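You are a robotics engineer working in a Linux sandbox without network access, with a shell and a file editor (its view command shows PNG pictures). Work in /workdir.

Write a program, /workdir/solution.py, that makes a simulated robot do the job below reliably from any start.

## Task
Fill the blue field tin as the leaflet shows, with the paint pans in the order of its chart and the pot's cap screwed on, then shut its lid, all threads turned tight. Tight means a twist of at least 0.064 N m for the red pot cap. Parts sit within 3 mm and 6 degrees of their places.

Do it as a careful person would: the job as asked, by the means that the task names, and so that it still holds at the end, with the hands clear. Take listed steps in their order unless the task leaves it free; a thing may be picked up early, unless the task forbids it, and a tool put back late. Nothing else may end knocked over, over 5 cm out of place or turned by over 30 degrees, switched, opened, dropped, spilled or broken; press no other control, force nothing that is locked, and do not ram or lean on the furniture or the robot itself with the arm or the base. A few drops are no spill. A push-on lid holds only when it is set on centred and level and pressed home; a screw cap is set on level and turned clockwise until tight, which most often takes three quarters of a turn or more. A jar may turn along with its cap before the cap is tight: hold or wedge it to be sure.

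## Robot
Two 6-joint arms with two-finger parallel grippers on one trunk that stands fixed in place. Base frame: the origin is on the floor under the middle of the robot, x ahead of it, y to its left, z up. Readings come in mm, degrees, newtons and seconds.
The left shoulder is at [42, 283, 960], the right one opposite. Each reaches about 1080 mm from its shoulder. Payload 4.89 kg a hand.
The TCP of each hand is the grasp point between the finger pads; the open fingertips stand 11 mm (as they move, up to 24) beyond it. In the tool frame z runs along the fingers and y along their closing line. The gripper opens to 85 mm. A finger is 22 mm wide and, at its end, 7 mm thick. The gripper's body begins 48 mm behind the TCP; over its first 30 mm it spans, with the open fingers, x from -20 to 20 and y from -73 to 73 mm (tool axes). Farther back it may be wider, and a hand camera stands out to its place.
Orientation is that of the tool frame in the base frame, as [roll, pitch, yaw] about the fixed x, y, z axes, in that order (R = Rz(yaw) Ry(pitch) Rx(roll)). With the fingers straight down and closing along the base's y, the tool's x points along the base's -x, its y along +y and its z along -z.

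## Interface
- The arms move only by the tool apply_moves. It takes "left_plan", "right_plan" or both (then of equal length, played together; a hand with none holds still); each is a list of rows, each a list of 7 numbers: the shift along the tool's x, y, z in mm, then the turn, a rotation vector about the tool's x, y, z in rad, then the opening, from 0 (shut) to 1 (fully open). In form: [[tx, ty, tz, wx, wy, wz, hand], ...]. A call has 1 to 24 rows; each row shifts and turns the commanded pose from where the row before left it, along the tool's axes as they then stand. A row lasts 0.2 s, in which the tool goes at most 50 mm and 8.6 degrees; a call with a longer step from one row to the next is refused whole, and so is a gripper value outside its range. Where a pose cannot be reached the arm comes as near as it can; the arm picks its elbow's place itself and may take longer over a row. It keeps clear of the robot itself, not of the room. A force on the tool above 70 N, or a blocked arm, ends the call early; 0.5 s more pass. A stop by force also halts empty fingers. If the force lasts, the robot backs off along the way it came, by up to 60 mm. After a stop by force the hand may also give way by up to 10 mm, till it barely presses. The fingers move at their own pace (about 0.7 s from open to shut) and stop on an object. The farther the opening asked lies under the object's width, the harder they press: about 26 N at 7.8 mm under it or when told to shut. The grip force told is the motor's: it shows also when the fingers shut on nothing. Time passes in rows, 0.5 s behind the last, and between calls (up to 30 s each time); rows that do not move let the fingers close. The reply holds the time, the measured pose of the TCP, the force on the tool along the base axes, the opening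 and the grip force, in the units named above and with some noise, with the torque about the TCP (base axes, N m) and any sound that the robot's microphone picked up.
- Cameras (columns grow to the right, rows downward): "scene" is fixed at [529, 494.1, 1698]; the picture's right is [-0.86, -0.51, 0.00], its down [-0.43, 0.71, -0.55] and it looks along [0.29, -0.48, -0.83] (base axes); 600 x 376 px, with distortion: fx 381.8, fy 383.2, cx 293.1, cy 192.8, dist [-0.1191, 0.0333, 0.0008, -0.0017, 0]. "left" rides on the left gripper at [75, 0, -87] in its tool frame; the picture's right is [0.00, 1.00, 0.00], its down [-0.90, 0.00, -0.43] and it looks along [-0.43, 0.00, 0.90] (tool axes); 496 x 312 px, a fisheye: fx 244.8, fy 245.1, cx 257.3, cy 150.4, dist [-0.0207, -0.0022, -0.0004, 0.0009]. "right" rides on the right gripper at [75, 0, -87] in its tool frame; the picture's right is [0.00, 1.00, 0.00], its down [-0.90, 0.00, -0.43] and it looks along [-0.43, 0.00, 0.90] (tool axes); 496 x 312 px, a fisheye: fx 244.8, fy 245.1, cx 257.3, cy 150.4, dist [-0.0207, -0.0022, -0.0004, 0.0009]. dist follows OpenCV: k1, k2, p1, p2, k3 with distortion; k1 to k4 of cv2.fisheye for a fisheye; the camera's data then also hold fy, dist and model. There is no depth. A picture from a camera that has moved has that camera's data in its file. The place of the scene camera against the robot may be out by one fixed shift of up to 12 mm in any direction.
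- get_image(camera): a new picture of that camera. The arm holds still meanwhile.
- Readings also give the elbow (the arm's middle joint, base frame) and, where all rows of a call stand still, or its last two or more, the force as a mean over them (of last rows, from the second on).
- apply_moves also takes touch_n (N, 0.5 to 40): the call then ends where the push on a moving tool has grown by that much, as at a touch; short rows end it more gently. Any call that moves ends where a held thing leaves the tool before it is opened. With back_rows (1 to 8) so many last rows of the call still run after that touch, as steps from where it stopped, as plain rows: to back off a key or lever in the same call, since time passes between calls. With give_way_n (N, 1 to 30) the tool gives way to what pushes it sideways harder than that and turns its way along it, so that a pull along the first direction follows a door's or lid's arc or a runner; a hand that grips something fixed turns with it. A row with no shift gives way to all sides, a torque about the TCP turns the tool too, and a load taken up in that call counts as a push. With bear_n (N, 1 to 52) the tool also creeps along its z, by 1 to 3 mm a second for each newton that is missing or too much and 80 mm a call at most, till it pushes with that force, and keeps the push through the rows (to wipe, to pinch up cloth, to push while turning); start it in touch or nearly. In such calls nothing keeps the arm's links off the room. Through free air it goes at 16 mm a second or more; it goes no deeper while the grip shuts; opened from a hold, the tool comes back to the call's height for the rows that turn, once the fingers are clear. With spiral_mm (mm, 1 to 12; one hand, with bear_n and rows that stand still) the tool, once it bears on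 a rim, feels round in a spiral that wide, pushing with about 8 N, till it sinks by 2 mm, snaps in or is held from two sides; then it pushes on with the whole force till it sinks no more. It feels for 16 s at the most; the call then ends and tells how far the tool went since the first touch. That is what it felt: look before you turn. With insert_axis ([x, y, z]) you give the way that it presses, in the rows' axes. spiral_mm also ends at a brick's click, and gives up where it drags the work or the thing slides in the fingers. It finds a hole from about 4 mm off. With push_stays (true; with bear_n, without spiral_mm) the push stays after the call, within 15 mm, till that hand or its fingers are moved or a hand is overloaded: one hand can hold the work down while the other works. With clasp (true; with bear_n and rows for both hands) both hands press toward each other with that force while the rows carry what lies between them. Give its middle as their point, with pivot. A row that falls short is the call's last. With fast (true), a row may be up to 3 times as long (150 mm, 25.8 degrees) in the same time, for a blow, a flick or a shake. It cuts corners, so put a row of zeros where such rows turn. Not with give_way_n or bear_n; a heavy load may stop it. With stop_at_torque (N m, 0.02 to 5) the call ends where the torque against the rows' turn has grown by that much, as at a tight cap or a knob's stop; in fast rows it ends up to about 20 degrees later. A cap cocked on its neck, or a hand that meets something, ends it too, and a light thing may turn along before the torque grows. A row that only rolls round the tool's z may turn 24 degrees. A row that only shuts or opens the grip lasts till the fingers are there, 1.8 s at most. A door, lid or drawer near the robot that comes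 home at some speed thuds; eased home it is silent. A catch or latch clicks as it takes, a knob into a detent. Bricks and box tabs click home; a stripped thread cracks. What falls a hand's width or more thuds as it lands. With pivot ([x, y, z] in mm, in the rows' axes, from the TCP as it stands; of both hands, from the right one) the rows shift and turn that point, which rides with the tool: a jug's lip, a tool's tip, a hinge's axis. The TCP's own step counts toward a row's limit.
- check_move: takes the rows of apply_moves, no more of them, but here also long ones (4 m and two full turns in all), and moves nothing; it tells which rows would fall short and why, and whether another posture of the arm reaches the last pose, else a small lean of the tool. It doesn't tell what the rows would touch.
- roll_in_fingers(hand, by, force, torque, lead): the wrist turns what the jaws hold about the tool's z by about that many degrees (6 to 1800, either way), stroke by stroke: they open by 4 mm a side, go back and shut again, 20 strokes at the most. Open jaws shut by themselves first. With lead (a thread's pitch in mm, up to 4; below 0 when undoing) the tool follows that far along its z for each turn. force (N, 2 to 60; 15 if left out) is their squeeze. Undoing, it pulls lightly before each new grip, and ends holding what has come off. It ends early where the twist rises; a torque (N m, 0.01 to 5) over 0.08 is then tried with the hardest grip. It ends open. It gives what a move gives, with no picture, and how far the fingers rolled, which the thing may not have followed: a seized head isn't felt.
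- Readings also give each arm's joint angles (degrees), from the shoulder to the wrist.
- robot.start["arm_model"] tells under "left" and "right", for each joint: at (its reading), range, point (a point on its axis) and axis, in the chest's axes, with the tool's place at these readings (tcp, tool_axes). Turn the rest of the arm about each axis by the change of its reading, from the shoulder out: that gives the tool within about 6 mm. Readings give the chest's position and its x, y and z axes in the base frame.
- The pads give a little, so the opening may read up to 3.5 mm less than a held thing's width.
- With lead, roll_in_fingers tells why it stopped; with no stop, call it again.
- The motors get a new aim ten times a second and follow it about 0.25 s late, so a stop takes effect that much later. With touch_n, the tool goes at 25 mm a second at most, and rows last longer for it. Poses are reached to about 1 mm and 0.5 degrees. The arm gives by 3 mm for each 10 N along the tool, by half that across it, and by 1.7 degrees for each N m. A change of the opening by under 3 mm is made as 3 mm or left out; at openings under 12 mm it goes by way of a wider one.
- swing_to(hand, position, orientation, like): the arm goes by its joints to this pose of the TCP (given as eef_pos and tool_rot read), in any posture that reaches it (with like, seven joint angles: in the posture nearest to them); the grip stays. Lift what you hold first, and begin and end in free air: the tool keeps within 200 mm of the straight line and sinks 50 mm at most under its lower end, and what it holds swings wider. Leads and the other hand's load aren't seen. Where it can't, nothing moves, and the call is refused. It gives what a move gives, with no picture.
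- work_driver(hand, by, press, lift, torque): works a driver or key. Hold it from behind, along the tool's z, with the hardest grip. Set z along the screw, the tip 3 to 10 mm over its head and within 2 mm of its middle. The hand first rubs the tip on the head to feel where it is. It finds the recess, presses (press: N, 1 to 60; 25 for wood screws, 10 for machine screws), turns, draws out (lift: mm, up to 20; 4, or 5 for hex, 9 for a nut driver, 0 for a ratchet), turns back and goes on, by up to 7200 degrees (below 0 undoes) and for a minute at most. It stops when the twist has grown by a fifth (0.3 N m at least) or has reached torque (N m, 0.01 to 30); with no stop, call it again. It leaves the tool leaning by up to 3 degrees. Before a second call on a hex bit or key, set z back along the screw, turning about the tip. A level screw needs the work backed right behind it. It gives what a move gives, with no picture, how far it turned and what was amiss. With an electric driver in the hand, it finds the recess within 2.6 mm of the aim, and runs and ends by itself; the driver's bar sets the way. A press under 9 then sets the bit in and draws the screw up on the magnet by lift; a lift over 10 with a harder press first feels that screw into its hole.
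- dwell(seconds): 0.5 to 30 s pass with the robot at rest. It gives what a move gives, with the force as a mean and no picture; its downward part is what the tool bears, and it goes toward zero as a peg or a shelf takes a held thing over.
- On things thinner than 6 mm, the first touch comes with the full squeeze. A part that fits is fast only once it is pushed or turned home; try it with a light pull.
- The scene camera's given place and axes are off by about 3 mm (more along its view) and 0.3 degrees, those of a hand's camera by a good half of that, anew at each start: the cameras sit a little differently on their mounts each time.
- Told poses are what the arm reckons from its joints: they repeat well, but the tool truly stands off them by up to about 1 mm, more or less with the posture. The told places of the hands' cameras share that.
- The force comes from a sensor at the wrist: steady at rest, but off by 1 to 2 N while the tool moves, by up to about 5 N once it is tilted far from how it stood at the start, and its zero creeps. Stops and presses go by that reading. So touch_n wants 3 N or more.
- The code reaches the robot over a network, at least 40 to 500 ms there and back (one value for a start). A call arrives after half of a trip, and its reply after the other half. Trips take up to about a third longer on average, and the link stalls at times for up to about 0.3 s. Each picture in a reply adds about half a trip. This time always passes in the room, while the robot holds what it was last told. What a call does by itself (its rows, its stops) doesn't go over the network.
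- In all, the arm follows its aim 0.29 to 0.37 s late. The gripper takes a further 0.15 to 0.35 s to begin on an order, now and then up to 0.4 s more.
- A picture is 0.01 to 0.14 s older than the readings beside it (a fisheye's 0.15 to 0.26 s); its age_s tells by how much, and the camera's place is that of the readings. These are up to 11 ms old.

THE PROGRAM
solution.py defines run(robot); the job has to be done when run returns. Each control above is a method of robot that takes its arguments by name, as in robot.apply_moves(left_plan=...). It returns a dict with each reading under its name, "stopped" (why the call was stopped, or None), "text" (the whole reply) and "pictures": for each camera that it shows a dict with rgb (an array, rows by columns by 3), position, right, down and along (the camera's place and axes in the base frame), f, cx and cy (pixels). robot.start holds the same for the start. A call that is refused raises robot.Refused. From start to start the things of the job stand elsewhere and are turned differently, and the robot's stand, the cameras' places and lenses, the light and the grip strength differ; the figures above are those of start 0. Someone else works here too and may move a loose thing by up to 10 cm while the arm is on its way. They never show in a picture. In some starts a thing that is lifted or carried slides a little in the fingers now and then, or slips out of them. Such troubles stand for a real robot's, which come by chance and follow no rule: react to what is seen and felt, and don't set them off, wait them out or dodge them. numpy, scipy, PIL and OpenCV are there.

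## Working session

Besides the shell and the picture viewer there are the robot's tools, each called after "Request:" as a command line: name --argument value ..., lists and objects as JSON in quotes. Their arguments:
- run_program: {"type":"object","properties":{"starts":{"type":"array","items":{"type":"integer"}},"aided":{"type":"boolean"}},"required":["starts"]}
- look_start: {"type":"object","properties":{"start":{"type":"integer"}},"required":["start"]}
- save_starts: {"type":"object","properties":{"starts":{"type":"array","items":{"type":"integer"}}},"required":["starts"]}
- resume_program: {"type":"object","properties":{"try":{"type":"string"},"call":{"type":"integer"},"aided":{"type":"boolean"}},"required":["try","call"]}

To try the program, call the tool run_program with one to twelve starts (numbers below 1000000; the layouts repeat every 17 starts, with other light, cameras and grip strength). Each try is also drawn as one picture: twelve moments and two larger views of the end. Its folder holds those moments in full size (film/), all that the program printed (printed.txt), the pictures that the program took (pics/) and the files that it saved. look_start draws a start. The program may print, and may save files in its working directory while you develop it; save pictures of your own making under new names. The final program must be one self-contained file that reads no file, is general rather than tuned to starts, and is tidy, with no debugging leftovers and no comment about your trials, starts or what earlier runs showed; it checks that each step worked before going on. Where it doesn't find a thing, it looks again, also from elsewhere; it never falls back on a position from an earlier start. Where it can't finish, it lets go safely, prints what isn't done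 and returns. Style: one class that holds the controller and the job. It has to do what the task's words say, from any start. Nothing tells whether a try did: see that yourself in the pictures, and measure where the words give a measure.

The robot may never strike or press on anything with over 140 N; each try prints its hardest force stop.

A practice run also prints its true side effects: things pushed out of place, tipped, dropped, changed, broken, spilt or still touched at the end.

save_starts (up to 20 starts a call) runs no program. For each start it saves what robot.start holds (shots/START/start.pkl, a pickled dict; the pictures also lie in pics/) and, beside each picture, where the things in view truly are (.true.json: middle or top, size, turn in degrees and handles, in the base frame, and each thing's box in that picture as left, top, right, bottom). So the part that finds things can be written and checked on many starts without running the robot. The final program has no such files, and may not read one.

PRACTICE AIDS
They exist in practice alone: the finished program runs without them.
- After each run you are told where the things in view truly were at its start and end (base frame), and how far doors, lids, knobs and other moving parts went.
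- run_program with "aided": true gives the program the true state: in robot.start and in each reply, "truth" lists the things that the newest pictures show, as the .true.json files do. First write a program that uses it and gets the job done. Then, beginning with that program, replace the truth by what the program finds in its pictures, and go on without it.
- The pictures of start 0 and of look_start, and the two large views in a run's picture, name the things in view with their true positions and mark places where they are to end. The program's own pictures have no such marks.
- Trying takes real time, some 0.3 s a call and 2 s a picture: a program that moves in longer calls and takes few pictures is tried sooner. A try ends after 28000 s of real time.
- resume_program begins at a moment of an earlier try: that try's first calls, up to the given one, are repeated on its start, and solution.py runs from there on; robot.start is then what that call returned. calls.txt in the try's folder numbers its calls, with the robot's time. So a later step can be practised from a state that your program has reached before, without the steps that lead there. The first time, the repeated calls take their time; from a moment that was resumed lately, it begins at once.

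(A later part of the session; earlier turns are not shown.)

View /workdir/runs/002_start2/pics/000_scene.png

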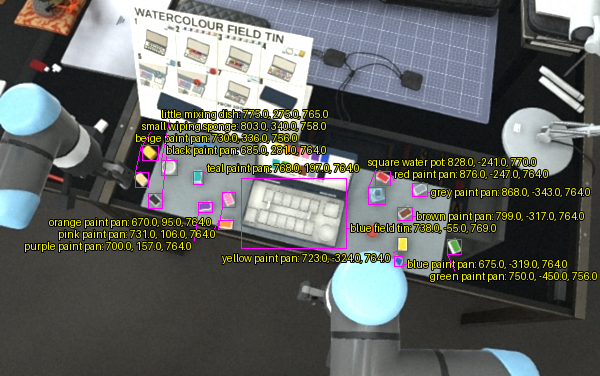

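```bash
cd /workdir; cat > my/lib.py <<'E'
import numpy as np, cv2, pickle, time
from scipy.spatial.transform import Rotation as Rot

def rpy(a): return Rot.from_euler('xyz', a, degrees=True).as_matrix()
def Rz(d): return Rot.from_euler('z', d, degrees=True).as_matrix()
def Ry(d): return Rot.from_euler('y', d, degrees=True).as_matrix()
def Rx(d): return Rot.from_euler('x', d, degrees=True).as_matrix()
DOWN = rpy([180,0,180])

class Cam:
    def __init__(s, p):
        s.rgb=np.asarray(p['rgb']); s.pos=np.array(p['position'],float)
        s.R=np.array([p['right'],p['down'],p['along']],float)
        u,_,vt=np.linalg.svd(s.R); s.R=u@vt
        s.K=np.array([[p['f'],0,p['cx']],[0,p.get('fy',p['f']),p['cy']],[0,0,1.]])
        s.D=np.array(p['dist'],float); s.fish=p['model']=='fisheye'
    def project(s, P):
        P=np.asarray(P,float); sh=P.shape[:-1]
        c=(P.reshape(-1,3)-s.pos)@s.R.T
        if s.fish:
            r=np.hypot(c[:,0],c[:,1])+1e-9; t=np.arctan2(r,c[:,2]); t2=t*t
            td=t*(1+t2*(s.D[0]+t2*(s.D[1]+t2*(s.D[2]+t2*s.D[3]))))
            x=c[:,0]/r*td; y=c[:,1]/r*td
        else:
            a=c[:,0]/c[:,2]; b=c[:,1]/c[:,2]; r2=a*a+b*b; k1,k2,p1,p2,k3=s.D
            g=1+r2*(k1+r2*(k2+r2*k3))
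            x=a*g+2*p1*a*b+p2*(r2+2*a*a); y=b*g+p1*(r2+2*b*b)+2*p2*a*b
        return np.stack([s.K[0,0]*x+s.K[0,2], s.K[1,1]*y+s.K[1,2]],-1).reshape(sh+(2,))
    def rays(s, uv):
        uv=np.asarray(uv,float).reshape(-1,1,2)
        if s.fish:
            x=(uv[:,0,0]-s.K[0,2])/s.K[0,0]; y=(uv[:,0,1]-s.K[1,2])/s.K[1,1]
            td=np.hypot(x,y)+1e-12; t=td.copy()
            for _ in range(8):
                t2=t*t; t=td/(1+t2*(s.D[0]+t2*(s.D[1]+t2*(s.D[2]+t2*s.D[3]))))
            d=np.stack([x/td*np.sin(t),y/td*np.sin(t),np.cos(t)],-1)
        else:
            n=cv2.undistortPoints(uv,s.K,s.D)[:,0]; d=np.c_[n,np.ones(len(n))]; d/=np.linalg.norm(d,axis=1)[:,None]
        return d@s.R
    def on_z(s, uv, z):
        d=s.rays(uv); return s.pos+d*((z-s.pos[2])/d[:,2])[:,None]
    def plane(s, o, u, v, w, h, res):
        """image of the plane o+u*i*res+v*j*res"""
        i,j=np.meshgrid(np.arange(int(w/res)),np.arange(int(h/res)))
        P=np.asarray(o,float)+i[...,None]*res*np.asarray(u,float)+j[...,None]*res*np.asarray(v,float)
        m=s.project(P).astype(np.float32)
        return cv2.remap(s.rgb,m[...,0],m[...,1],cv2.INTER_CUBIC)
    def top(s, cx, cy, z, w, h, res):
        return s.plane([cx+h/2,cy+w/2,z],[0,-1,0],[-1,0,0],w,h,res)

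class Arm:
    def __init__(s, robot):
        s.r=robot; s.last=robot.start; s.n=0
        s.pose={h:(np.array(s.last[h+'_eef_pos']),rpy(s.last[h+'_tool_rot'])) for h in('left','right')}
        s.grip={'left':1.,'right':1.}
    def meas(s,h): return np.array(s.last[h+'_eef_pos']),rpy(s.last[h+'_tool_rot'])
    def rows(s,h,p,R,grip=None,step=45,ang=8,n=None):
        p0,R0=s.pose[h]; p=np.asarray(p,float)
        rv=Rot.from_matrix(R0.T@R).as_rotvec()
        if n is None: n=max(1,int(np.ceil(max(np.linalg.norm(p-p0)/step,np.degrees(np.linalg.norm(rv))/ang))))
        if grip is not None: s.grip[h]=grip
        out=[];Rk=R0
        for k in range(n):
            out.append([*(Rk.T@(p-p0)/n),*(rv/n),s.grip[h]]); Rk=Rk@Rot.from_rotvec(rv/n).as_matrix()
        s.pose[h]=(p,R)
        return [[float(v) for v in r] for r in out]
    def go(s,h,p,R,grip=None,step=45,ang=8,n=None,**kw):
        rows=s.rows(h,p,R,grip,step,ang,n)
        for k in range(0,len(rows),24):
            s.last=s.r.apply_moves(**{h+'_plan':rows[k:k+24]},**kw)
        if s.last['stopped']: print('STOP',s.last['stopped'])
        return s.last
    def shot(s,c,name=None):
        r=s.r.get_image(camera=c); p=r['pictures'][c]
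        if name: pickle.dump({'pic':p,**{k:v for k,v in r.items() if k!='pictures'}},open(name+'.pkl','wb'))
        return Cam(p)
CAMP=np.array([75.,0,-87]); 
def tool_for_cam(cpos,R): return np.asarray(cpos,float)-R@CAMP
E
python3 - <<'E'
import sys; sys.path.insert(0,'my')
from lib import *
d=pickle.load(open('shots/0/start.pkl','rb'))
c=Cam(d['pictures']['scene'])
print(c.on_z(np.array([[510,895],[760,525]])/3,750))
print('mat',c.on_z(np.array([[575,825],[795,960],[1155,378],[980,305]])/3,758))
d2=pickle.load(open('shots/2/start.pkl','rb'))
cv2.imwrite('my/top0.png',c.top(850,0,758,1200,600,0.75)[:,:,::-1])
E
```

```text
[[958.00067694 391.55719867 750.        ]
 [992.97203239 -41.7276502  750.        ]]
mat [[ 946.45077537  313.57867776  758.        ]
 [ 718.4259893   311.44619991  758.        ]
 [ 723.14001872 -437.15510562  758.        ]
 [ 948.16013314 -437.84362324  758.        ]]
```

View /workdir/my/top0.png

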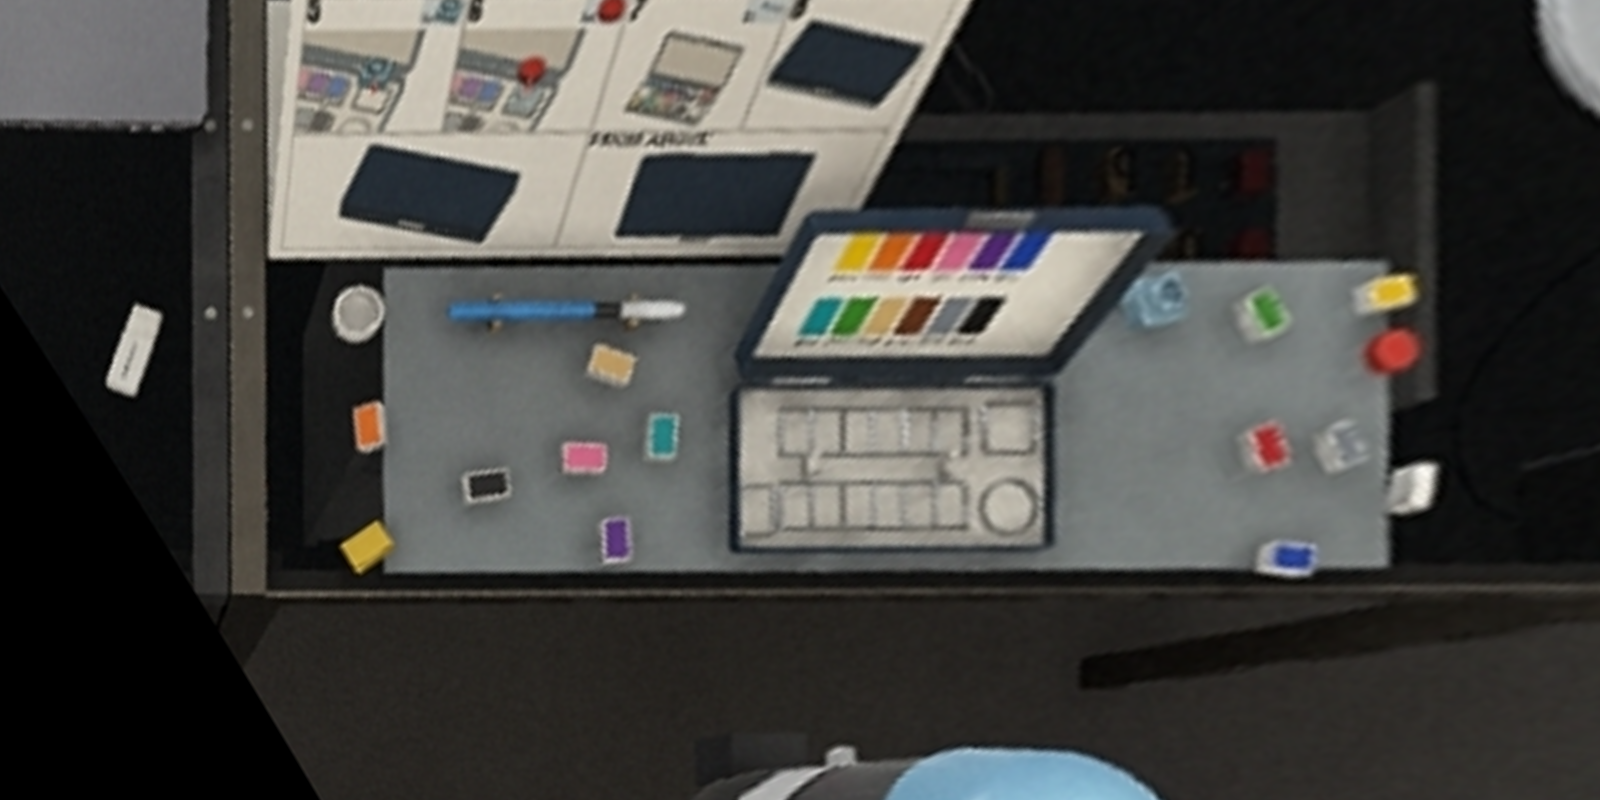

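```bash
cd /workdir; python3 - <<'E'
import sys; sys.path.insert(0,'my')
from lib import *
d=pickle.load(open('shots/0/start.pkl','rb'))
c=Cam(d['pictures']['scene'])
for uv,y in (((240,665),391),((611,298),-42),((750,545),61),((885,380),-171)):
    r=c.rays(np.array(uv)/3)[0]; print(c.pos+r*(y-c.pos[1])/r[1])
E
cat > my/explore1.py <<'E'
def run(robot):
    a=Arm(robot)
    # leaflet plane: foot x=958,z=750; leaning back
    foot=np.array([958,175,752.]); up=np.array([0.42,0,0.907]); n=np.array([-0.907,0,0.42])
    R=Ry(-30)@DOWN
    print(R)
    a.go('left',[600,225,1050],R,grip=0)
    k=0
    for (yy,hh,dist) in [(175,170,300),(290,250,170),(175,250,170),(60,250,170),(60,150,170),(175,150,170),(290,150,170)]:
        c=foot+up*hh+n*dist; c[1]=yy
        p=tool_for_cam(c,R)
        print(p)
        r=a.go('left',p,R)
        print(r['text'], list(r['pictures'].keys()))
        a.shot('left',f'leaf{k}'); k+=1
    a.go('left',[700,100,1000],DOWN,grip=1)
    R=Ry(25.5)@DOWN
    for c in ([788,-55,1050],[788,-55,960],[788,0,930],[788,-110,930],[830,180,1020]):
        a.go('left',tool_for_cam(c,R),R)
        a.shot('left',f'tin{k}'); k+=1
    for p in ([740,-55,900],[788,-55,880]):
        a.go('left',p,DOWN)
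        a.shot('left',f'tin{k}'); k+=1
E
cat my/lib.py my/explore1.py > solution.py
```

```text
[1151.76171532  391.          968.81036882]
[1129.53436993  -42.          996.04103665]
[918.53785425  61.         892.64688049]
[ 920.9846677  -171.          885.46405635]
```

```bash
cd /workdir; cat > my/explore1.py <<'E'
def run(robot):
    a=Arm(robot)
    foot=np.array([958,175,752.]); up=np.array([0.61,0,0.79]); n=np.array([-0.79,0,0.61])
    R=Ry(-27)@DOWN
    a.go('left',[700,225,1080],R,grip=1)
    k=0
    for (yy,hh,dist) in [(175,170,300),(320,220,175),(225,220,175),(125,220,175),(30,220,175),(30,140,175),(125,140,175),(225,140,175),(320,140,175)]:
        c=foot+up*hh+n*dist; c[1]=yy
        p=tool_for_cam(c,R)
        print(p)
        r=a.go('left',p,R)
        print(r['text'], list(r['pictures'].keys()))
        a.shot('left',f'leaf{k}'); k+=1
    a.go('left',[750,200,1050],DOWN,grip=1)
    R=Ry(25.5)@DOWN
    k=0
    for c in ([788,-55,1080],[770,-55,980],[770,0,945],[770,-110,945],[770,-110,1050],[830,180,1050]):
        a.go('left',tool_for_cam(c,R),R)
        a.shot('left',f'tin{k}'); k+=1
    for p in ([740,-55,950],[788,-55,880],[788,-55,830]):
        a.go('left',p,DOWN)
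        a.shot('left',f'tin{k}'); k+=1
E
cat my/lib.py my/explore1.py > solution.py
```

```text
(no output)
```

Request:
run_program --starts '[0]' --aided true

```text
start 0: the program ran to its end; ended at 46 s after 38 calls; force stops 0; side effects: none; picture: runs/003_start0/film.png
truly, at the start (base frame, mm): blue field tin middle [788.0, -55.0, 769.0], turned -90.0 degrees; yellow paint pan middle [912.0, -415.0, 764.0], turned 11.0 degrees; orange paint pan middle [821.0, 325.0, 760.0], turned -84.0 degrees; red paint pan middle [800.0, -326.0, 764.0], turned -73.0 degrees; pink paint pan middle [795.0, 171.0, 764.0], turned 178.0 degrees; purple paint pan middle [735.0, 148.0, 764.0], turned 93.0 degrees; blue paint pan middle [719.0, -343.0, 764.0], turned -8.0 degrees; teal paint pan middle [810.0, 114.0, 764.0], turned -93.0 degrees; green paint pan middle [897.0, -325.0, 764.0], turned 116.0 degrees; beige paint pan middle [863.0, 151.0, 764.0], turned 159.0 degrees; brown paint pan middle [771.0, -439.0, 759.0], turned -98.0 degrees; grey paint pan middle [801.0, -382.0, 764.0], turned 113.0 degrees; black paint pan middle [775.0, 242.0, 764.0], turned -173.0 degrees; small wiping sponge middle [732.0, 328.0, 763.0], turned 30.0 degrees; little mixing dish middle [905.0, 334.0, 757.0], turned 95.0 degrees; square water pot middle [907.0, -246.0, 770.0], turned -78.0 degrees
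truly, at the end (base frame, mm): blue field tin middle [788.0, -55.0, 769.0], turned -90.0 degrees; yellow paint pan middle [912.0, -415.0, 764.0], turned 11.0 degrees; orange paint pan middle [821.0, 325.0, 760.0], turned -84.0 degrees; red paint pan middle [800.0, -326.0, 764.0], turned -73.0 degrees; pink paint pan middle [795.0, 171.0, 764.0], turned 178.0 degrees; purple paint pan middle [735.0, 148.0, 764.0], turned 93.0 degrees; blue paint pan middle [719.0, -343.0, 764.0], turned -8.0 degrees; teal paint pan middle [810.0, 114.0, 764.0], turned -93.0 degrees; green paint pan middle [897.0, -325.0, 764.0], turned 116.0 degrees; beige paint pan middle [863.0, 151.0, 764.0], turned 159.0 degrees; brown paint pan middle [771.0, -439.0, 759.0], turned -98.0 degrees; grey paint pan middle [801.0, -382.0, 764.0], turned 113.0 degrees; black paint pan middle [775.0, 242.0, 764.0], turned -173.0 degrees; small wiping sponge middle [732.0, 328.0, 763.0], turned 30.0 degrees; little mixing dish middle [905.0, 334.0, 757.0], turned 95.0 degrees; square water pot middle [907.0, -246.0, 770.0], turned -78.0 degrees
0.0, 0.0], [0.0, 1.0, 0.0], [0.0, 0.0, 1.0]] []
[1011.47266279  125.          925.88171988]
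clock: 17.0
left_eef_pos: [1002.1, 348.3, 923.8]
left_tool_rot: [-179.8, 28.1, 179.9]
left_contact_force: [1.4, -0.3, -0.1]
left_ft_torque: [0.04, 0.15, 0.04]
left_grip_width: 85.2
left_grasp_force: 0.0
left_joint angles: [-4.4, 56.5, 0.0, 48.9, 133.4, 87.7, -4.0]
left_elbow: [414.0, 440.0, 1195.0]
right_eef_pos: [401.1, -602.8, 1002.8]
right_tool_rot: [-180.0, 0.0, -180.0]
right_contact_force: [0.1, -0.2, 0.1]
right_ft_torque: [0.04, 0.02, 0.04]
right_grip_width: 85.2
right_grasp_force: 0.0
right_joint angles: [-48.4, -14.8, 0.0, 123.5, 108.8, 90.0, -48.4]
right_elbow: [-7.0, -334.1, 1370.9]
left joints allow a turn about the tool's z of: [170.0, -170.0]
chest position: [0.0, 0.1, 959.9]
chest axes: [[1.0, 0.0001, 0.0], [-0.0001, 1.0, 0.0], [0.0, 0.0, 1.0]] []
[1011.47266279  225.          925.88171988]
clock: 19.1
left_eef_pos: [1002.8, 448.5, 923.8]
left_tool_rot: [-179.8, 28.0, 180.0]
left_contact_force: [1.1, -0.6, -0.3]
left_ft_torque: [0.08, 0.11, 0.07]
left_grip_width: 85.2
left_grasp_force: 0.0
left_joint angles: [-11.3, 56.1, 0.0, 49.6, 133.2, 84.5, -10.0]
left_elbow: [407.0, 481.9, 1197.1]
right_eef_pos: [401.1, -602.7, 1002.9]
right_tool_rot: [-179.9, 0.0, -180.0]
right_contact_force: [0.0, -0.1, 0.0]
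right_ft_torque: [0.01, 0.02, 0.01]
right_grip_width: 85.2
right_grasp_force: 0.1
right_joint angles: [-48.4, -14.8, 0.0, 123.5, 108.8, 90.0, -48.4]
right_elbow: [-7.0, -334.1, 1370.9]
left joints allow a turn about the tool's z of: [160.0, -180.0]
chest position: [0.0, 0.2, 959.9]
chest axes: [[1.0, 0.0002, 0.0], [-0.0002, 1.0, 0.0], [0.0, 0.0, 1.0]] []
[1011.47266279  320.          925.88171988]
clock: 21.1
left_eef_pos: [1003.0, 543.2, 923.1]
left_tool_rot: [-179.8, 28.0, 179.9]
left_contact_force: [0.8, -0.3, -0.3]
left_ft_torque: [0.03, 0.09, 0.05]
left_grip_width: 85.2
left_grasp_force: 0.1
left_joint angles: [-17.7, 57.5, 0.0, 46.8, 131.1, 81.5, -15.8]
left_elbow: [403.9, 522.0, 1187.9]
right_eef_pos: [400.9, -602.8, 1002.9]
right_tool_rot: [-180.0, 0.0, -180.0]
right_contact_force: [0.4, 0.0, -0.1]
right_ft_torque: [0.02, 0.08, 0.01]
right_grip_width: 85.2
right_grasp_force: 0.0
right_joint angles: [-48.4, -14.8, 0.0, 123.5, 108.8, 90.0, -48.4]
right_elbow: [-7.0, -334.1, 1370.9]
left joints allow a turn about the tool's z of: [160.0, -190.0]
chest position: [0.0, 0.1, 959.9]
chest axes: [[1.0, 0.0001, 0.0], [-0.0001, 1.0, 0.0], [0.0, 0.0, 1.0]] []
```

```bash
cd /workdir; ls runs/003_start0 runs/003_start0/pics | head -80; cat runs/003_start0/calls.txt | cut -c1-200 | head -20; grep -v -E "^right|^chest|ft_torque|elbow|grasp|grip_w" runs/003_start0/printed.txt | head -70
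```

```text
runs/003_start0:
calls.txt
film
film.png
leaf0.pkl
leaf1.pkl
leaf2.pkl
leaf3.pkl
leaf4.pkl
leaf5.pkl
leaf6.pkl
leaf7.pkl
leaf8.pkl
pics
printed.txt
solution.py
tin0.pkl
tin1.pkl
tin2.pkl
tin3.pkl
tin4.pkl
tin5.pkl
tin6.pkl
tin7.pkl
tin8.pkl

runs/003_start0/pics:
000_left.json
000_left.png
000_right.json
000_right.png
000_scene.json
000_scene.png
003_left.json
003_left.png
006_left.json
006_left.png
008_left.json
008_left.png
011_left.json
011_left.png
013_left.json
013_left.png
015_left.json
015_left.png
018_left.json
018_left.png
020_left.json
020_left.png
022_left.json
022_left.png
026_left.json
026_left.png
028_left.json
028_left.png
031_left.json
031_left.png
033_left.json
033_left.png
036_left.json
036_left.png
038_left.json
038_left.png
041_left.json
041_left.png
043_left.json
043_left.png
045_left.json
045_left.png
1 1.8 s apply_moves
2 4.8 s apply_moves
3 5.1 s get_image
4 7.5 s apply_moves
5 7.8 s get_image
6 9.1 s apply_moves
7 9.4 s get_image
8 10.7 s apply_moves
9 11.0 s get_image
10 12.2 s apply_moves
11 12.5 s get_image
12 15.1 s apply_moves
13 15.4 s get_image
14 17.0 s apply_moves
15 17.3 s get_image
16 19.1 s apply_moves
17 19.4 s get_image
18 21.1 s apply_moves
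19 21.4 s get_image
20 23.9 s apply_moves
[ 931.02266279  175.         1025.83171988]
clock: 4.8
left_eef_pos: [930.7, 175.3, 1027.1]
left_tool_rot: [179.8, 27.0, 179.9]
left_contact_force: [0.6, -0.7, -0.7]
left_joint angles: [8.2, 46.9, 0.0, 50.9, 124.5, 93.9, 7.2]
left joints allow a turn about the tool's z of: [180.0, -160.0]
[1060.27266279  320.          989.08171988]
clock: 7.5
left_eef_pos: [1055.4, 317.5, 991.1]
left_tool_rot: [179.9, 27.2, 179.8]
left_contact_force: [1.1, -0.1, -0.6]
left_joint angles: [-2.0, 74.5, 0.0, 2.6, 104.3, 89.1, -2.0]
left hand out of reach, approached as far as the arm can: row 5 (row 5: joint 3 at its end (1 is at the shoulder); short by 6.0 mm and 0.0 degrees)
left joints allow a turn about the tool's z of: [170.0, -170.0]
[1060.27266279  225.          989.08171988]
clock: 9.1
left_eef_pos: [1054.1, 296.2, 989.5]
left_tool_rot: [179.9, 27.4, 179.8]
left_contact_force: [1.0, -0.5, 0.0]
left_joint angles: [-0.7, 75.4, 0.0, 1.2, 103.9, 89.7, -0.7]
left hand out of reach, approached as far as the arm can: row 1 (row 1: joint 3 at its end (1 is at the shoulder); short by 11.0 mm and 0.0 degrees)
left joints allow a turn about the tool's z of: [170.0, -170.0]
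[1060.27266279  125.          989.08171988]
clock: 10.7
left_eef_pos: [1052.0, 274.0, 989.0]
left_tool_rot: [-179.6, 27.6, -179.9]
left_contact_force: [1.3, 0.1, -0.6]
left_joint angles: [0.7, 75.5, 0.0, 1.2, 104.3, 90.0, 0.7]
left hand out of reach, approached as far as the arm can: row 1 (row 1: joint 3 at its end (1 is at the shoulder); short by 12.0 mm and 0.0 degrees)
left joints allow a turn about the tool's z of: [170.0, -170.0]
[1060.27266279   30.          989.08171988]
clock: 12.2
left_eef_pos: [1049.7, 253.7, 989.6]
left_tool_rot: [-179.9, 28.1, 179.9]
left_contact_force: [1.9, 0.9, -0.1]
left_joint angles: [2.1, 75.4, 0.0, 1.4, 104.9, 90.9, 1.8]
left hand out of reach, approached as far as the arm can: row 1 (row 1: joint 3 at its end (1 is at the shoulder); short by 11.0 mm and 0.0 degrees)
left joints allow a turn about the tool's z of: [170.0, -170.0]
[1011.47266279   30.          925.88171988]
clock: 15.1
left_eef_pos: [1002.5, 253.2, 924.4]
left_tool_rot: [-179.9, 28.1, 179.9]
left_contact_force: [0.7, -0.4, 0.5]
left_joint angles: [2.2, 59.0, 0.0, 44.0, 131.0, 90.9, 1.9]
left joints allow a turn about the tool's z of: [170.0, -170.0]
[1011.47266279  125.          925.88171988]
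clock: 17.0
left_eef_pos: [1002.1, 348.3, 923.8]
left_tool_rot: [-179.8, 28.1, 179.9]
left_contact_force: [1.4, -0.3, -0.1]
left_joint angles: [-4.4, 56.5, 0.0, 48.9, 133.4, 87.7, -4.0]
left joints allow a turn about the tool's z of: [170.0, -170.0]
[1011.47266279  225.          925.88171988]
clock: 19.1
left_eef_pos: [1002.8, 448.5, 923.8]
left_tool_rot: [-179.8, 28.0, 180.0]
left_contact_force: [1.1, -0.6, -0.3]
left_joint angles: [-11.3, 56.1, 0.0, 49.6, 133.2, 84.5, -10.0]
left joints allow a turn about the tool's z of: [160.0, -180.0]
[1011.47266279  320.          925.88171988]
clock: 21.1
left_eef_pos: [1003.0, 543.2, 923.1]
left_tool_rot: [-179.8, 28.0, 179.9]
left_contact_force: [0.8, -0.3, -0.3]
left_joint angles: [-17.7, 57.5, 0.0, 46.8, 131.1, 81.5, -15.8]
left joints allow a turn about the tool's z of: [160.0, -190.0]
```

```bash
cd /workdir; cat > my/leaf.py <<'E'
import sys; sys.path.insert(0,'my')
from lib import *
run=sys.argv[1]
ims=[]
for k in range(9):
    c=Cam(pickle.load(open(f'{run}/leaf{k}.pkl','rb'))['pic'])
    ims.append(c.rgb[::-1,::-1,::-1])
cv2.imwrite('my/a.png',np.vstack([np.hstack(ims[3*i:3*i+3]) for i in range(3)]))
cv2.imwrite('my/b.png',cv2.resize(ims[0],None,fx=3.5,fy=3.5,interpolation=cv2.INTER_CUBIC))
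E
python3 my/leaf.py runs/003_start0
```

```text
(no output)
```

View /workdir/my/a.png

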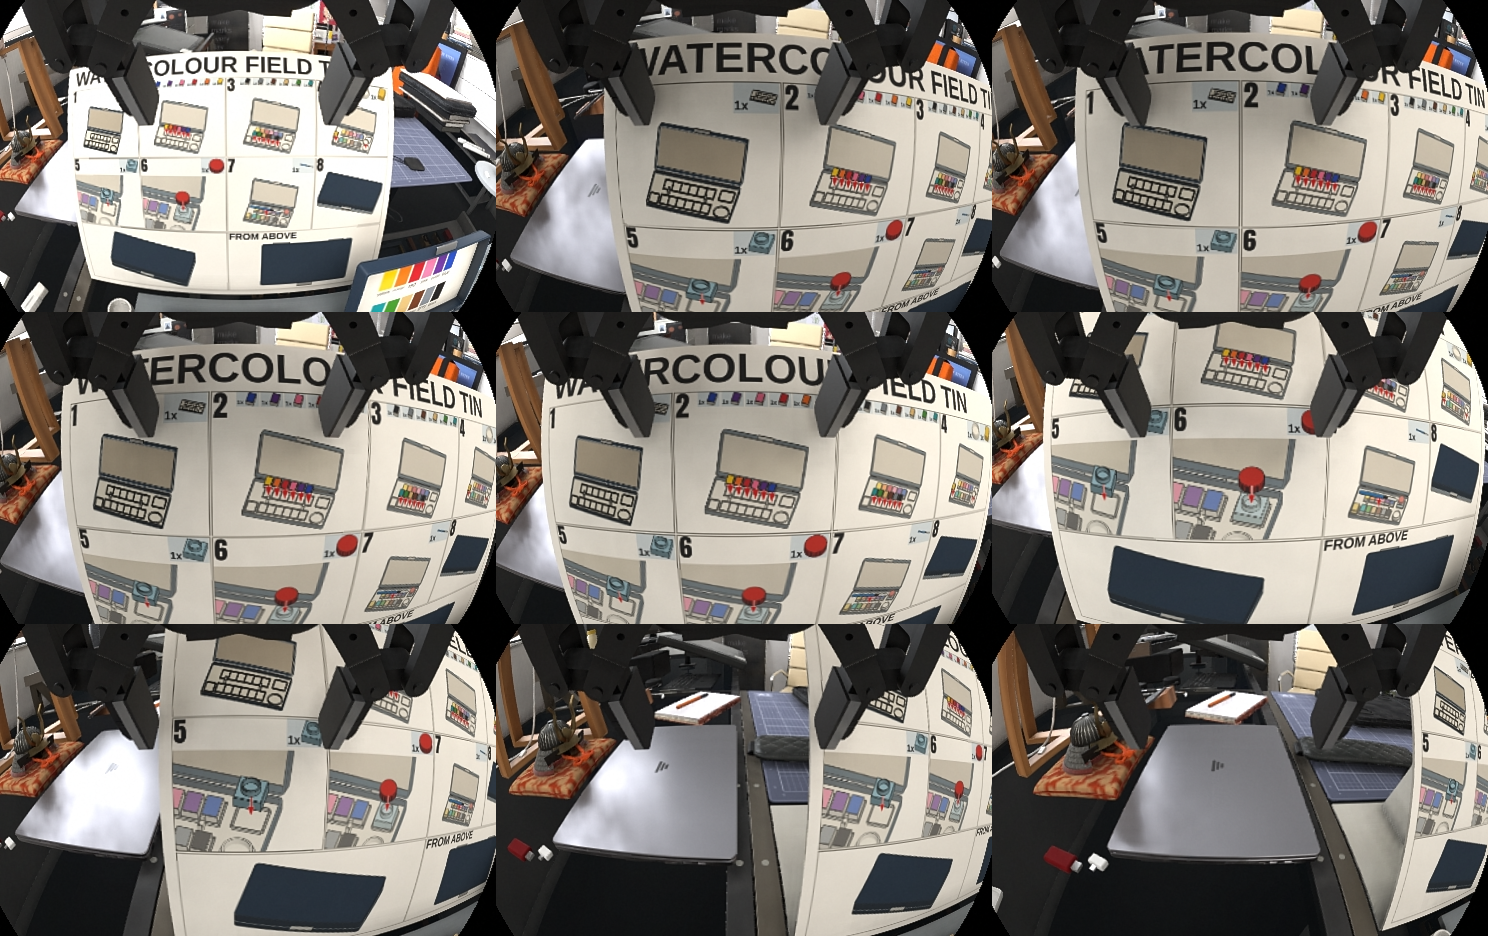

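View /workdir/my/b.png

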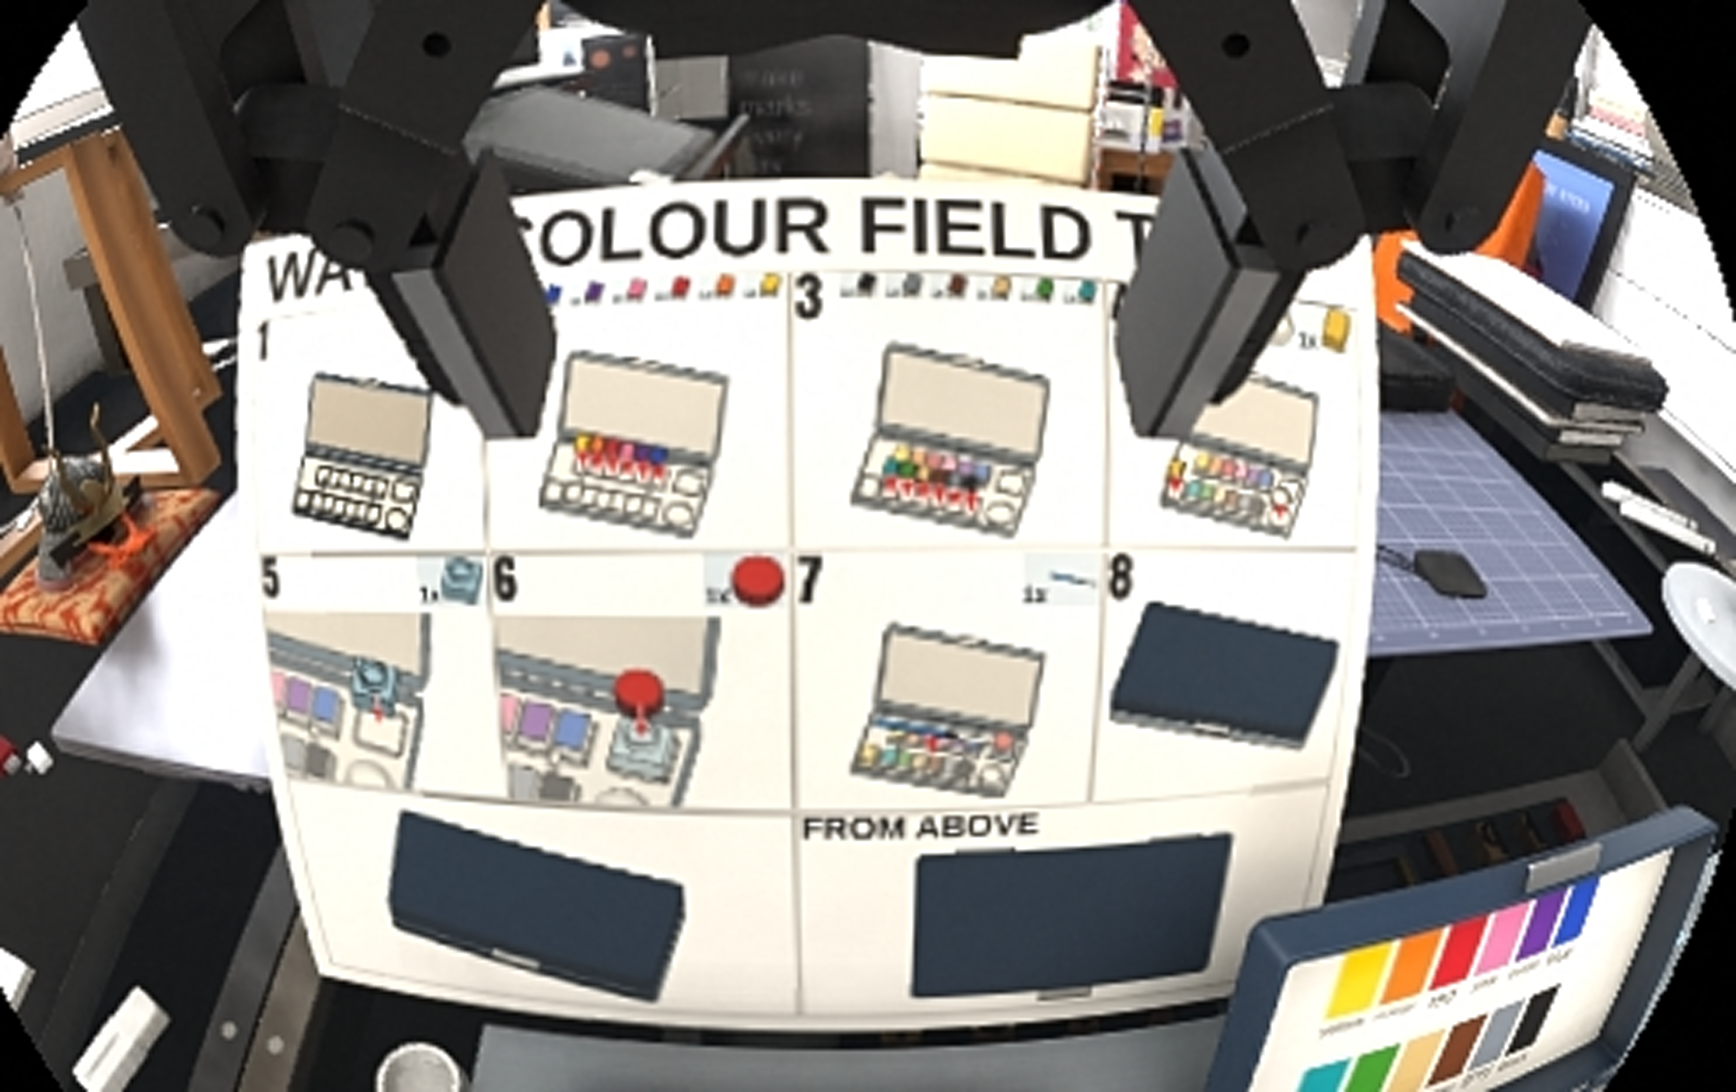

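```bash
cd /workdir; python3 - <<'E'
s=open('my/lib.py').read()
s=s.replace("""        if s.last['stopped']: print('STOP',s.last['stopped'])
""","""        if s.last['stopped']: print('STOP',s.last['stopped'])
        if s.last['stopped'] or 'out of reach' in s.last['text']:
            print([l for l in s.last['text'].split('\\n') if 'reach' in l]); s.pose[h]=s.meas(h)
""")
open('my/lib.py','w').write(s)
E
cat > my/explore1.py <<'E'
def run(robot):
    a=Arm(robot)
    O=np.array([-150,50,0.])
    a.go('right',[500,-450,1050],DOWN)
    foot=np.array([958,175,752.])+O; up=np.array([0.61,0,0.79]); n=np.array([-0.79,0,0.61])
    R=Ry(-27)@DOWN
    a.go('left',[650,275,1080],R,grip=1)
    k=0
    for (yy,hh,dist) in [(175,170,300),(225,235,150),(125,235,150),(20,235,150),(20,150,150),(120,140,150),(225,140,150),(320,140,150),(320,235,150)]:
        c=foot+up*hh+n*dist; c[1]=yy+O[1]
        p=tool_for_cam(c,R)
        r=a.go('left',p,R)
        print(p,r['left_eef_pos'])
        a.shot('left',f'leaf{k}'); k+=1
    a.go('left',[750,200,1050]+O,DOWN,grip=1)
    R=Ry(25.5)@DOWN
    k=0
    for c in ([788,-55,1080],[770,-55,980],[770,0,945],[770,-110,945],[770,-110,1050],[830,180,1050]):
        a.go('left',tool_for_cam(c+O,R),R)
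        a.shot('left',f'tin{k}'); k+=1
    for p in ([740,-55,950],[788,-55,880],[800,-55,810],[800,10,810],[800,-120,810],[770,-120,810],[770,10,810]):
        a.go('left',p+O,DOWN)
        a.shot('left',f'tin{k}'); k+=1
    a.go('left',[770,10,900]+O,DOWN)
    for p in ([860,130,850],[900,130,815],[900,230,815]):
        a.go('left',p+O,DOWN)
        a.shot('left',f'tin{k}'); k+=1
    a.go('left',[770,230,1000]+O,DOWN)
    print(a.last['truth'])
E
cat my/lib.py my/explore1.py > solution.py
```

```text
(no output)
```

Request:
run_program --starts '[14]' --aided true

```text
start 14: the program ran to its end; ended at 76 s after 55 calls; force stops 0; side effects: none; picture: runs/004_start14/film.png
truly, at the start (base frame, mm): blue field tin middle [638.0, -5.0, 769.0], turned -90.0 degrees; yellow paint pan middle [768.0, -287.0, 764.0], turned -83.0 degrees; orange paint pan middle [683.0, 262.0, 764.0], turned -136.0 degrees; red paint pan middle [568.0, -367.0, 764.0], turned 140.0 degrees; pink paint pan middle [740.0, 361.0, 764.0], turned -61.0 degrees; purple paint pan middle [579.0, 182.0, 764.0], turned 158.0 degrees; blue paint pan middle [692.0, -390.0, 760.0], turned -147.0 degrees; teal paint pan middle [641.0, 384.0, 756.0], turned 121.0 degrees; green paint pan middle [728.0, -163.0, 764.0], turned 130.0 degrees; beige paint pan middle [710.0, 212.0, 764.0], turned 138.0 degrees; brown paint pan middle [641.0, -194.0, 764.0], turned -31.0 degrees; grey paint pan middle [687.0, -228.0, 764.0], turned -14.0 degrees; black paint pan middle [654.0, 200.0, 764.0], turned 106.0 degrees; small wiping sponge middle [599.0, 286.0, 766.0], turned 8.0 degrees; little mixing dish middle [675.0, 325.0, 765.0], turned -90.0 degrees; square water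 pot middle [620.0, -373.0, 770.0], turned 48.0 degrees
truly, at the end (base frame, mm): blue field tin middle [638.0, -5.0, 769.0], turned -90.0 degrees; yellow paint pan middle [768.0, -287.0, 764.0], turned -83.0 degrees; orange paint pan middle [683.0, 262.0, 764.0], turned -136.0 degrees; red paint pan middle [568.0, -367.0, 764.0], turned 140.0 degrees; pink paint pan middle [740.0, 361.0, 764.0], turned -61.0 degrees; purple paint pan middle [579.0, 182.0, 764.0], turned 158.0 degrees; blue paint pan middle [692.0, -390.0, 760.0], turned -147.0 degrees; teal paint pan middle [641.0, 384.0, 756.0], turned 121.0 degrees; green paint pan middle [728.0, -163.0, 764.0], turned 130.0 degrees; beige paint pan middle [710.0, 212.0, 764.0], turned 138.0 degrees; brown paint pan middle [641.0, -194.0, 764.0], turned -31.0 degrees; grey paint pan middle [687.0, -228.0, 764.0], turned -14.0 degrees; black paint pan middle [654.0, 200.0, 764.0], turned 106.0 degrees; small wiping sponge middle [599.0, 286.0, 766.0], turned 8.0 degrees; little mixing dish middle [675.0, 325.0, 765.0], turned -90.0 degrees; square water pot middle [620.0, -373.0, 770.0], turned 48.0 degrees
     910.63171988] [880.3, 274.9, 911.4]
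[881.22266279 370.         910.63171988] [880.4, 370.5, 911.2]
[939.17266279 370.         985.68171988] [938.2, 370.4, 986.1]
[{'name': 'blue field tin', 'centre': [638.0, -5.0, 769.0], 'size': [232.0, 125.0, 22.0], 'yaw': -90.0, 'tilt': 0, 'foot_top_z': [758.0, 780.0]}, {'name': 'yellow paint pan', 'centre': [768.0, -287.0, 764.0], 'size': [19.0, 30.0, 13.0], 'yaw': -83.0, 'tilt': 0, 'foot_top_z': [758.0, 771.0]}, {'name': 'orange paint pan', 'centre': [683.0, 262.0, 764.0], 'size': [19.0, 30.0, 13.0], 'yaw': -136.0, 'tilt': 0, 'foot_top_z': [758.0, 771.0]}, {'name': 'red paint pan', 'centre': [568.0, -367.0, 764.0], 'size': [19.0, 30.0, 13.0], 'yaw': 140.0, 'tilt': 0, 'foot_top_z': [758.0, 771.0]}, {'name': 'pink paint pan', 'centre': [740.0, 361.0, 764.0], 'size': [19.0, 30.0, 13.0], 'yaw': -61.0, 'tilt': 0, 'foot_top_z': [758.0, 771.0]}, {'name': 'purple paint pan', 'centre': [579.0, 182.0, 764.0], 'size': [19.0, 30.0, 13.0], 'yaw': 158.0, 'tilt': 0, 'foot_top_z': [758.0, 771.0]}, {'name': 'blue paint pan', 'centre': [692.0, -390.0, 760.0], 'size': [19.0, 30.0, 13.0], 'yaw': -147.0, 'tilt': 15, 'foot_top_z': [750.0, 771.0]}, {'name': 'teal paint pan', 'centre': [641.0, 384.0, 756.0], 'size': [19.0, 30.0, 13.0], 'yaw': 121.0, 'tilt': 0, 'foot_top_z': [750.0, 763.0]}, {'name': 'green paint pan', 'centre': [728.0, -163.0, 764.0], 'size': [19.0, 30.0, 13.0], 'yaw': 130.0, 'tilt': 0, 'foot_top_z': [758.0, 771.0]}, {'name': 'beige paint pan', 'centre': [710.0, 212.0, 764.0], 'size': [19.0, 30.0, 13.0], 'yaw': 138.0, 'tilt': 0, 'foot_top_z': [758.0, 771.0]}, {'name': 'brown paint pan', 'centre': [641.0, -194.0, 764.0], 'size': [19.0, 30.0, 13.0], 'yaw': -31.0, 'tilt': 0, 'foot_top_z': [758.0, 771.0]}, {'name': 'grey paint pan', 'centre': [687.0, -228.0, 764.0], 'size': [19.0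, 30.0, 13.0], 'yaw': -14.0, 'tilt': 0, 'foot_top_z': [758.0, 771.0]}, {'name': 'black paint pan', 'centre': [654.0, 200.0, 764.0], 'size': [19.0, 30.0, 13.0], 'yaw': 106.0, 'tilt': 0, 'foot_top_z': [758.0, 771.0]}, {'name': 'small wiping sponge', 'centre': [599.0, 286.0, 766.0], 'size': [22.0, 32.0, 16.0], 'yaw': 8.0, 'tilt': 0, 'foot_top_z': [758.0, 774.0]}, {'name': 'little mixing dish', 'centre': [675.0, 325.0, 765.0], 'size': [36.0, 36.0, 14.0], 'yaw': -90.0, 'tilt': 0, 'foot_top_z': [758.0, 772.0]}, {'name': 'square water pot', 'centre': [620.0, -373.0, 770.0], 'size': [32.0, 32.0, 24.0], 'yaw': 48.0, 'tilt': 0, 'foot_top_z': [758.0, 782.0]}]
```

```bash
cd /workdir; python3 - <<'E'
import sys; sys.path.insert(0,'my')
from lib import *
run='runs/004_start14'
L=lambda n:Cam(pickle.load(open(f'{run}/{n}.pkl','rb'))['pic'])
ims=[cv2.resize(L(f'leaf{k}').rgb[::-1,::-1,::-1][60:,70:410],None,fx=2.6,fy=2.6,interpolation=cv2.INTER_CUBIC) for k in (1,2,3,5)]
cv2.imwrite('my/a.png',np.vstack([np.hstack(ims[:2]),np.hstack(ims[2:])]))
ims=[L(f'tin{k}').rgb[::-1,::-1,::-1] for k in range(16)]
cv2.imwrite('my/b.png',np.vstack([np.hstack(ims[4*i:4*i+4]) for i in range(4)]))
E
```

```text
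(no output)
```

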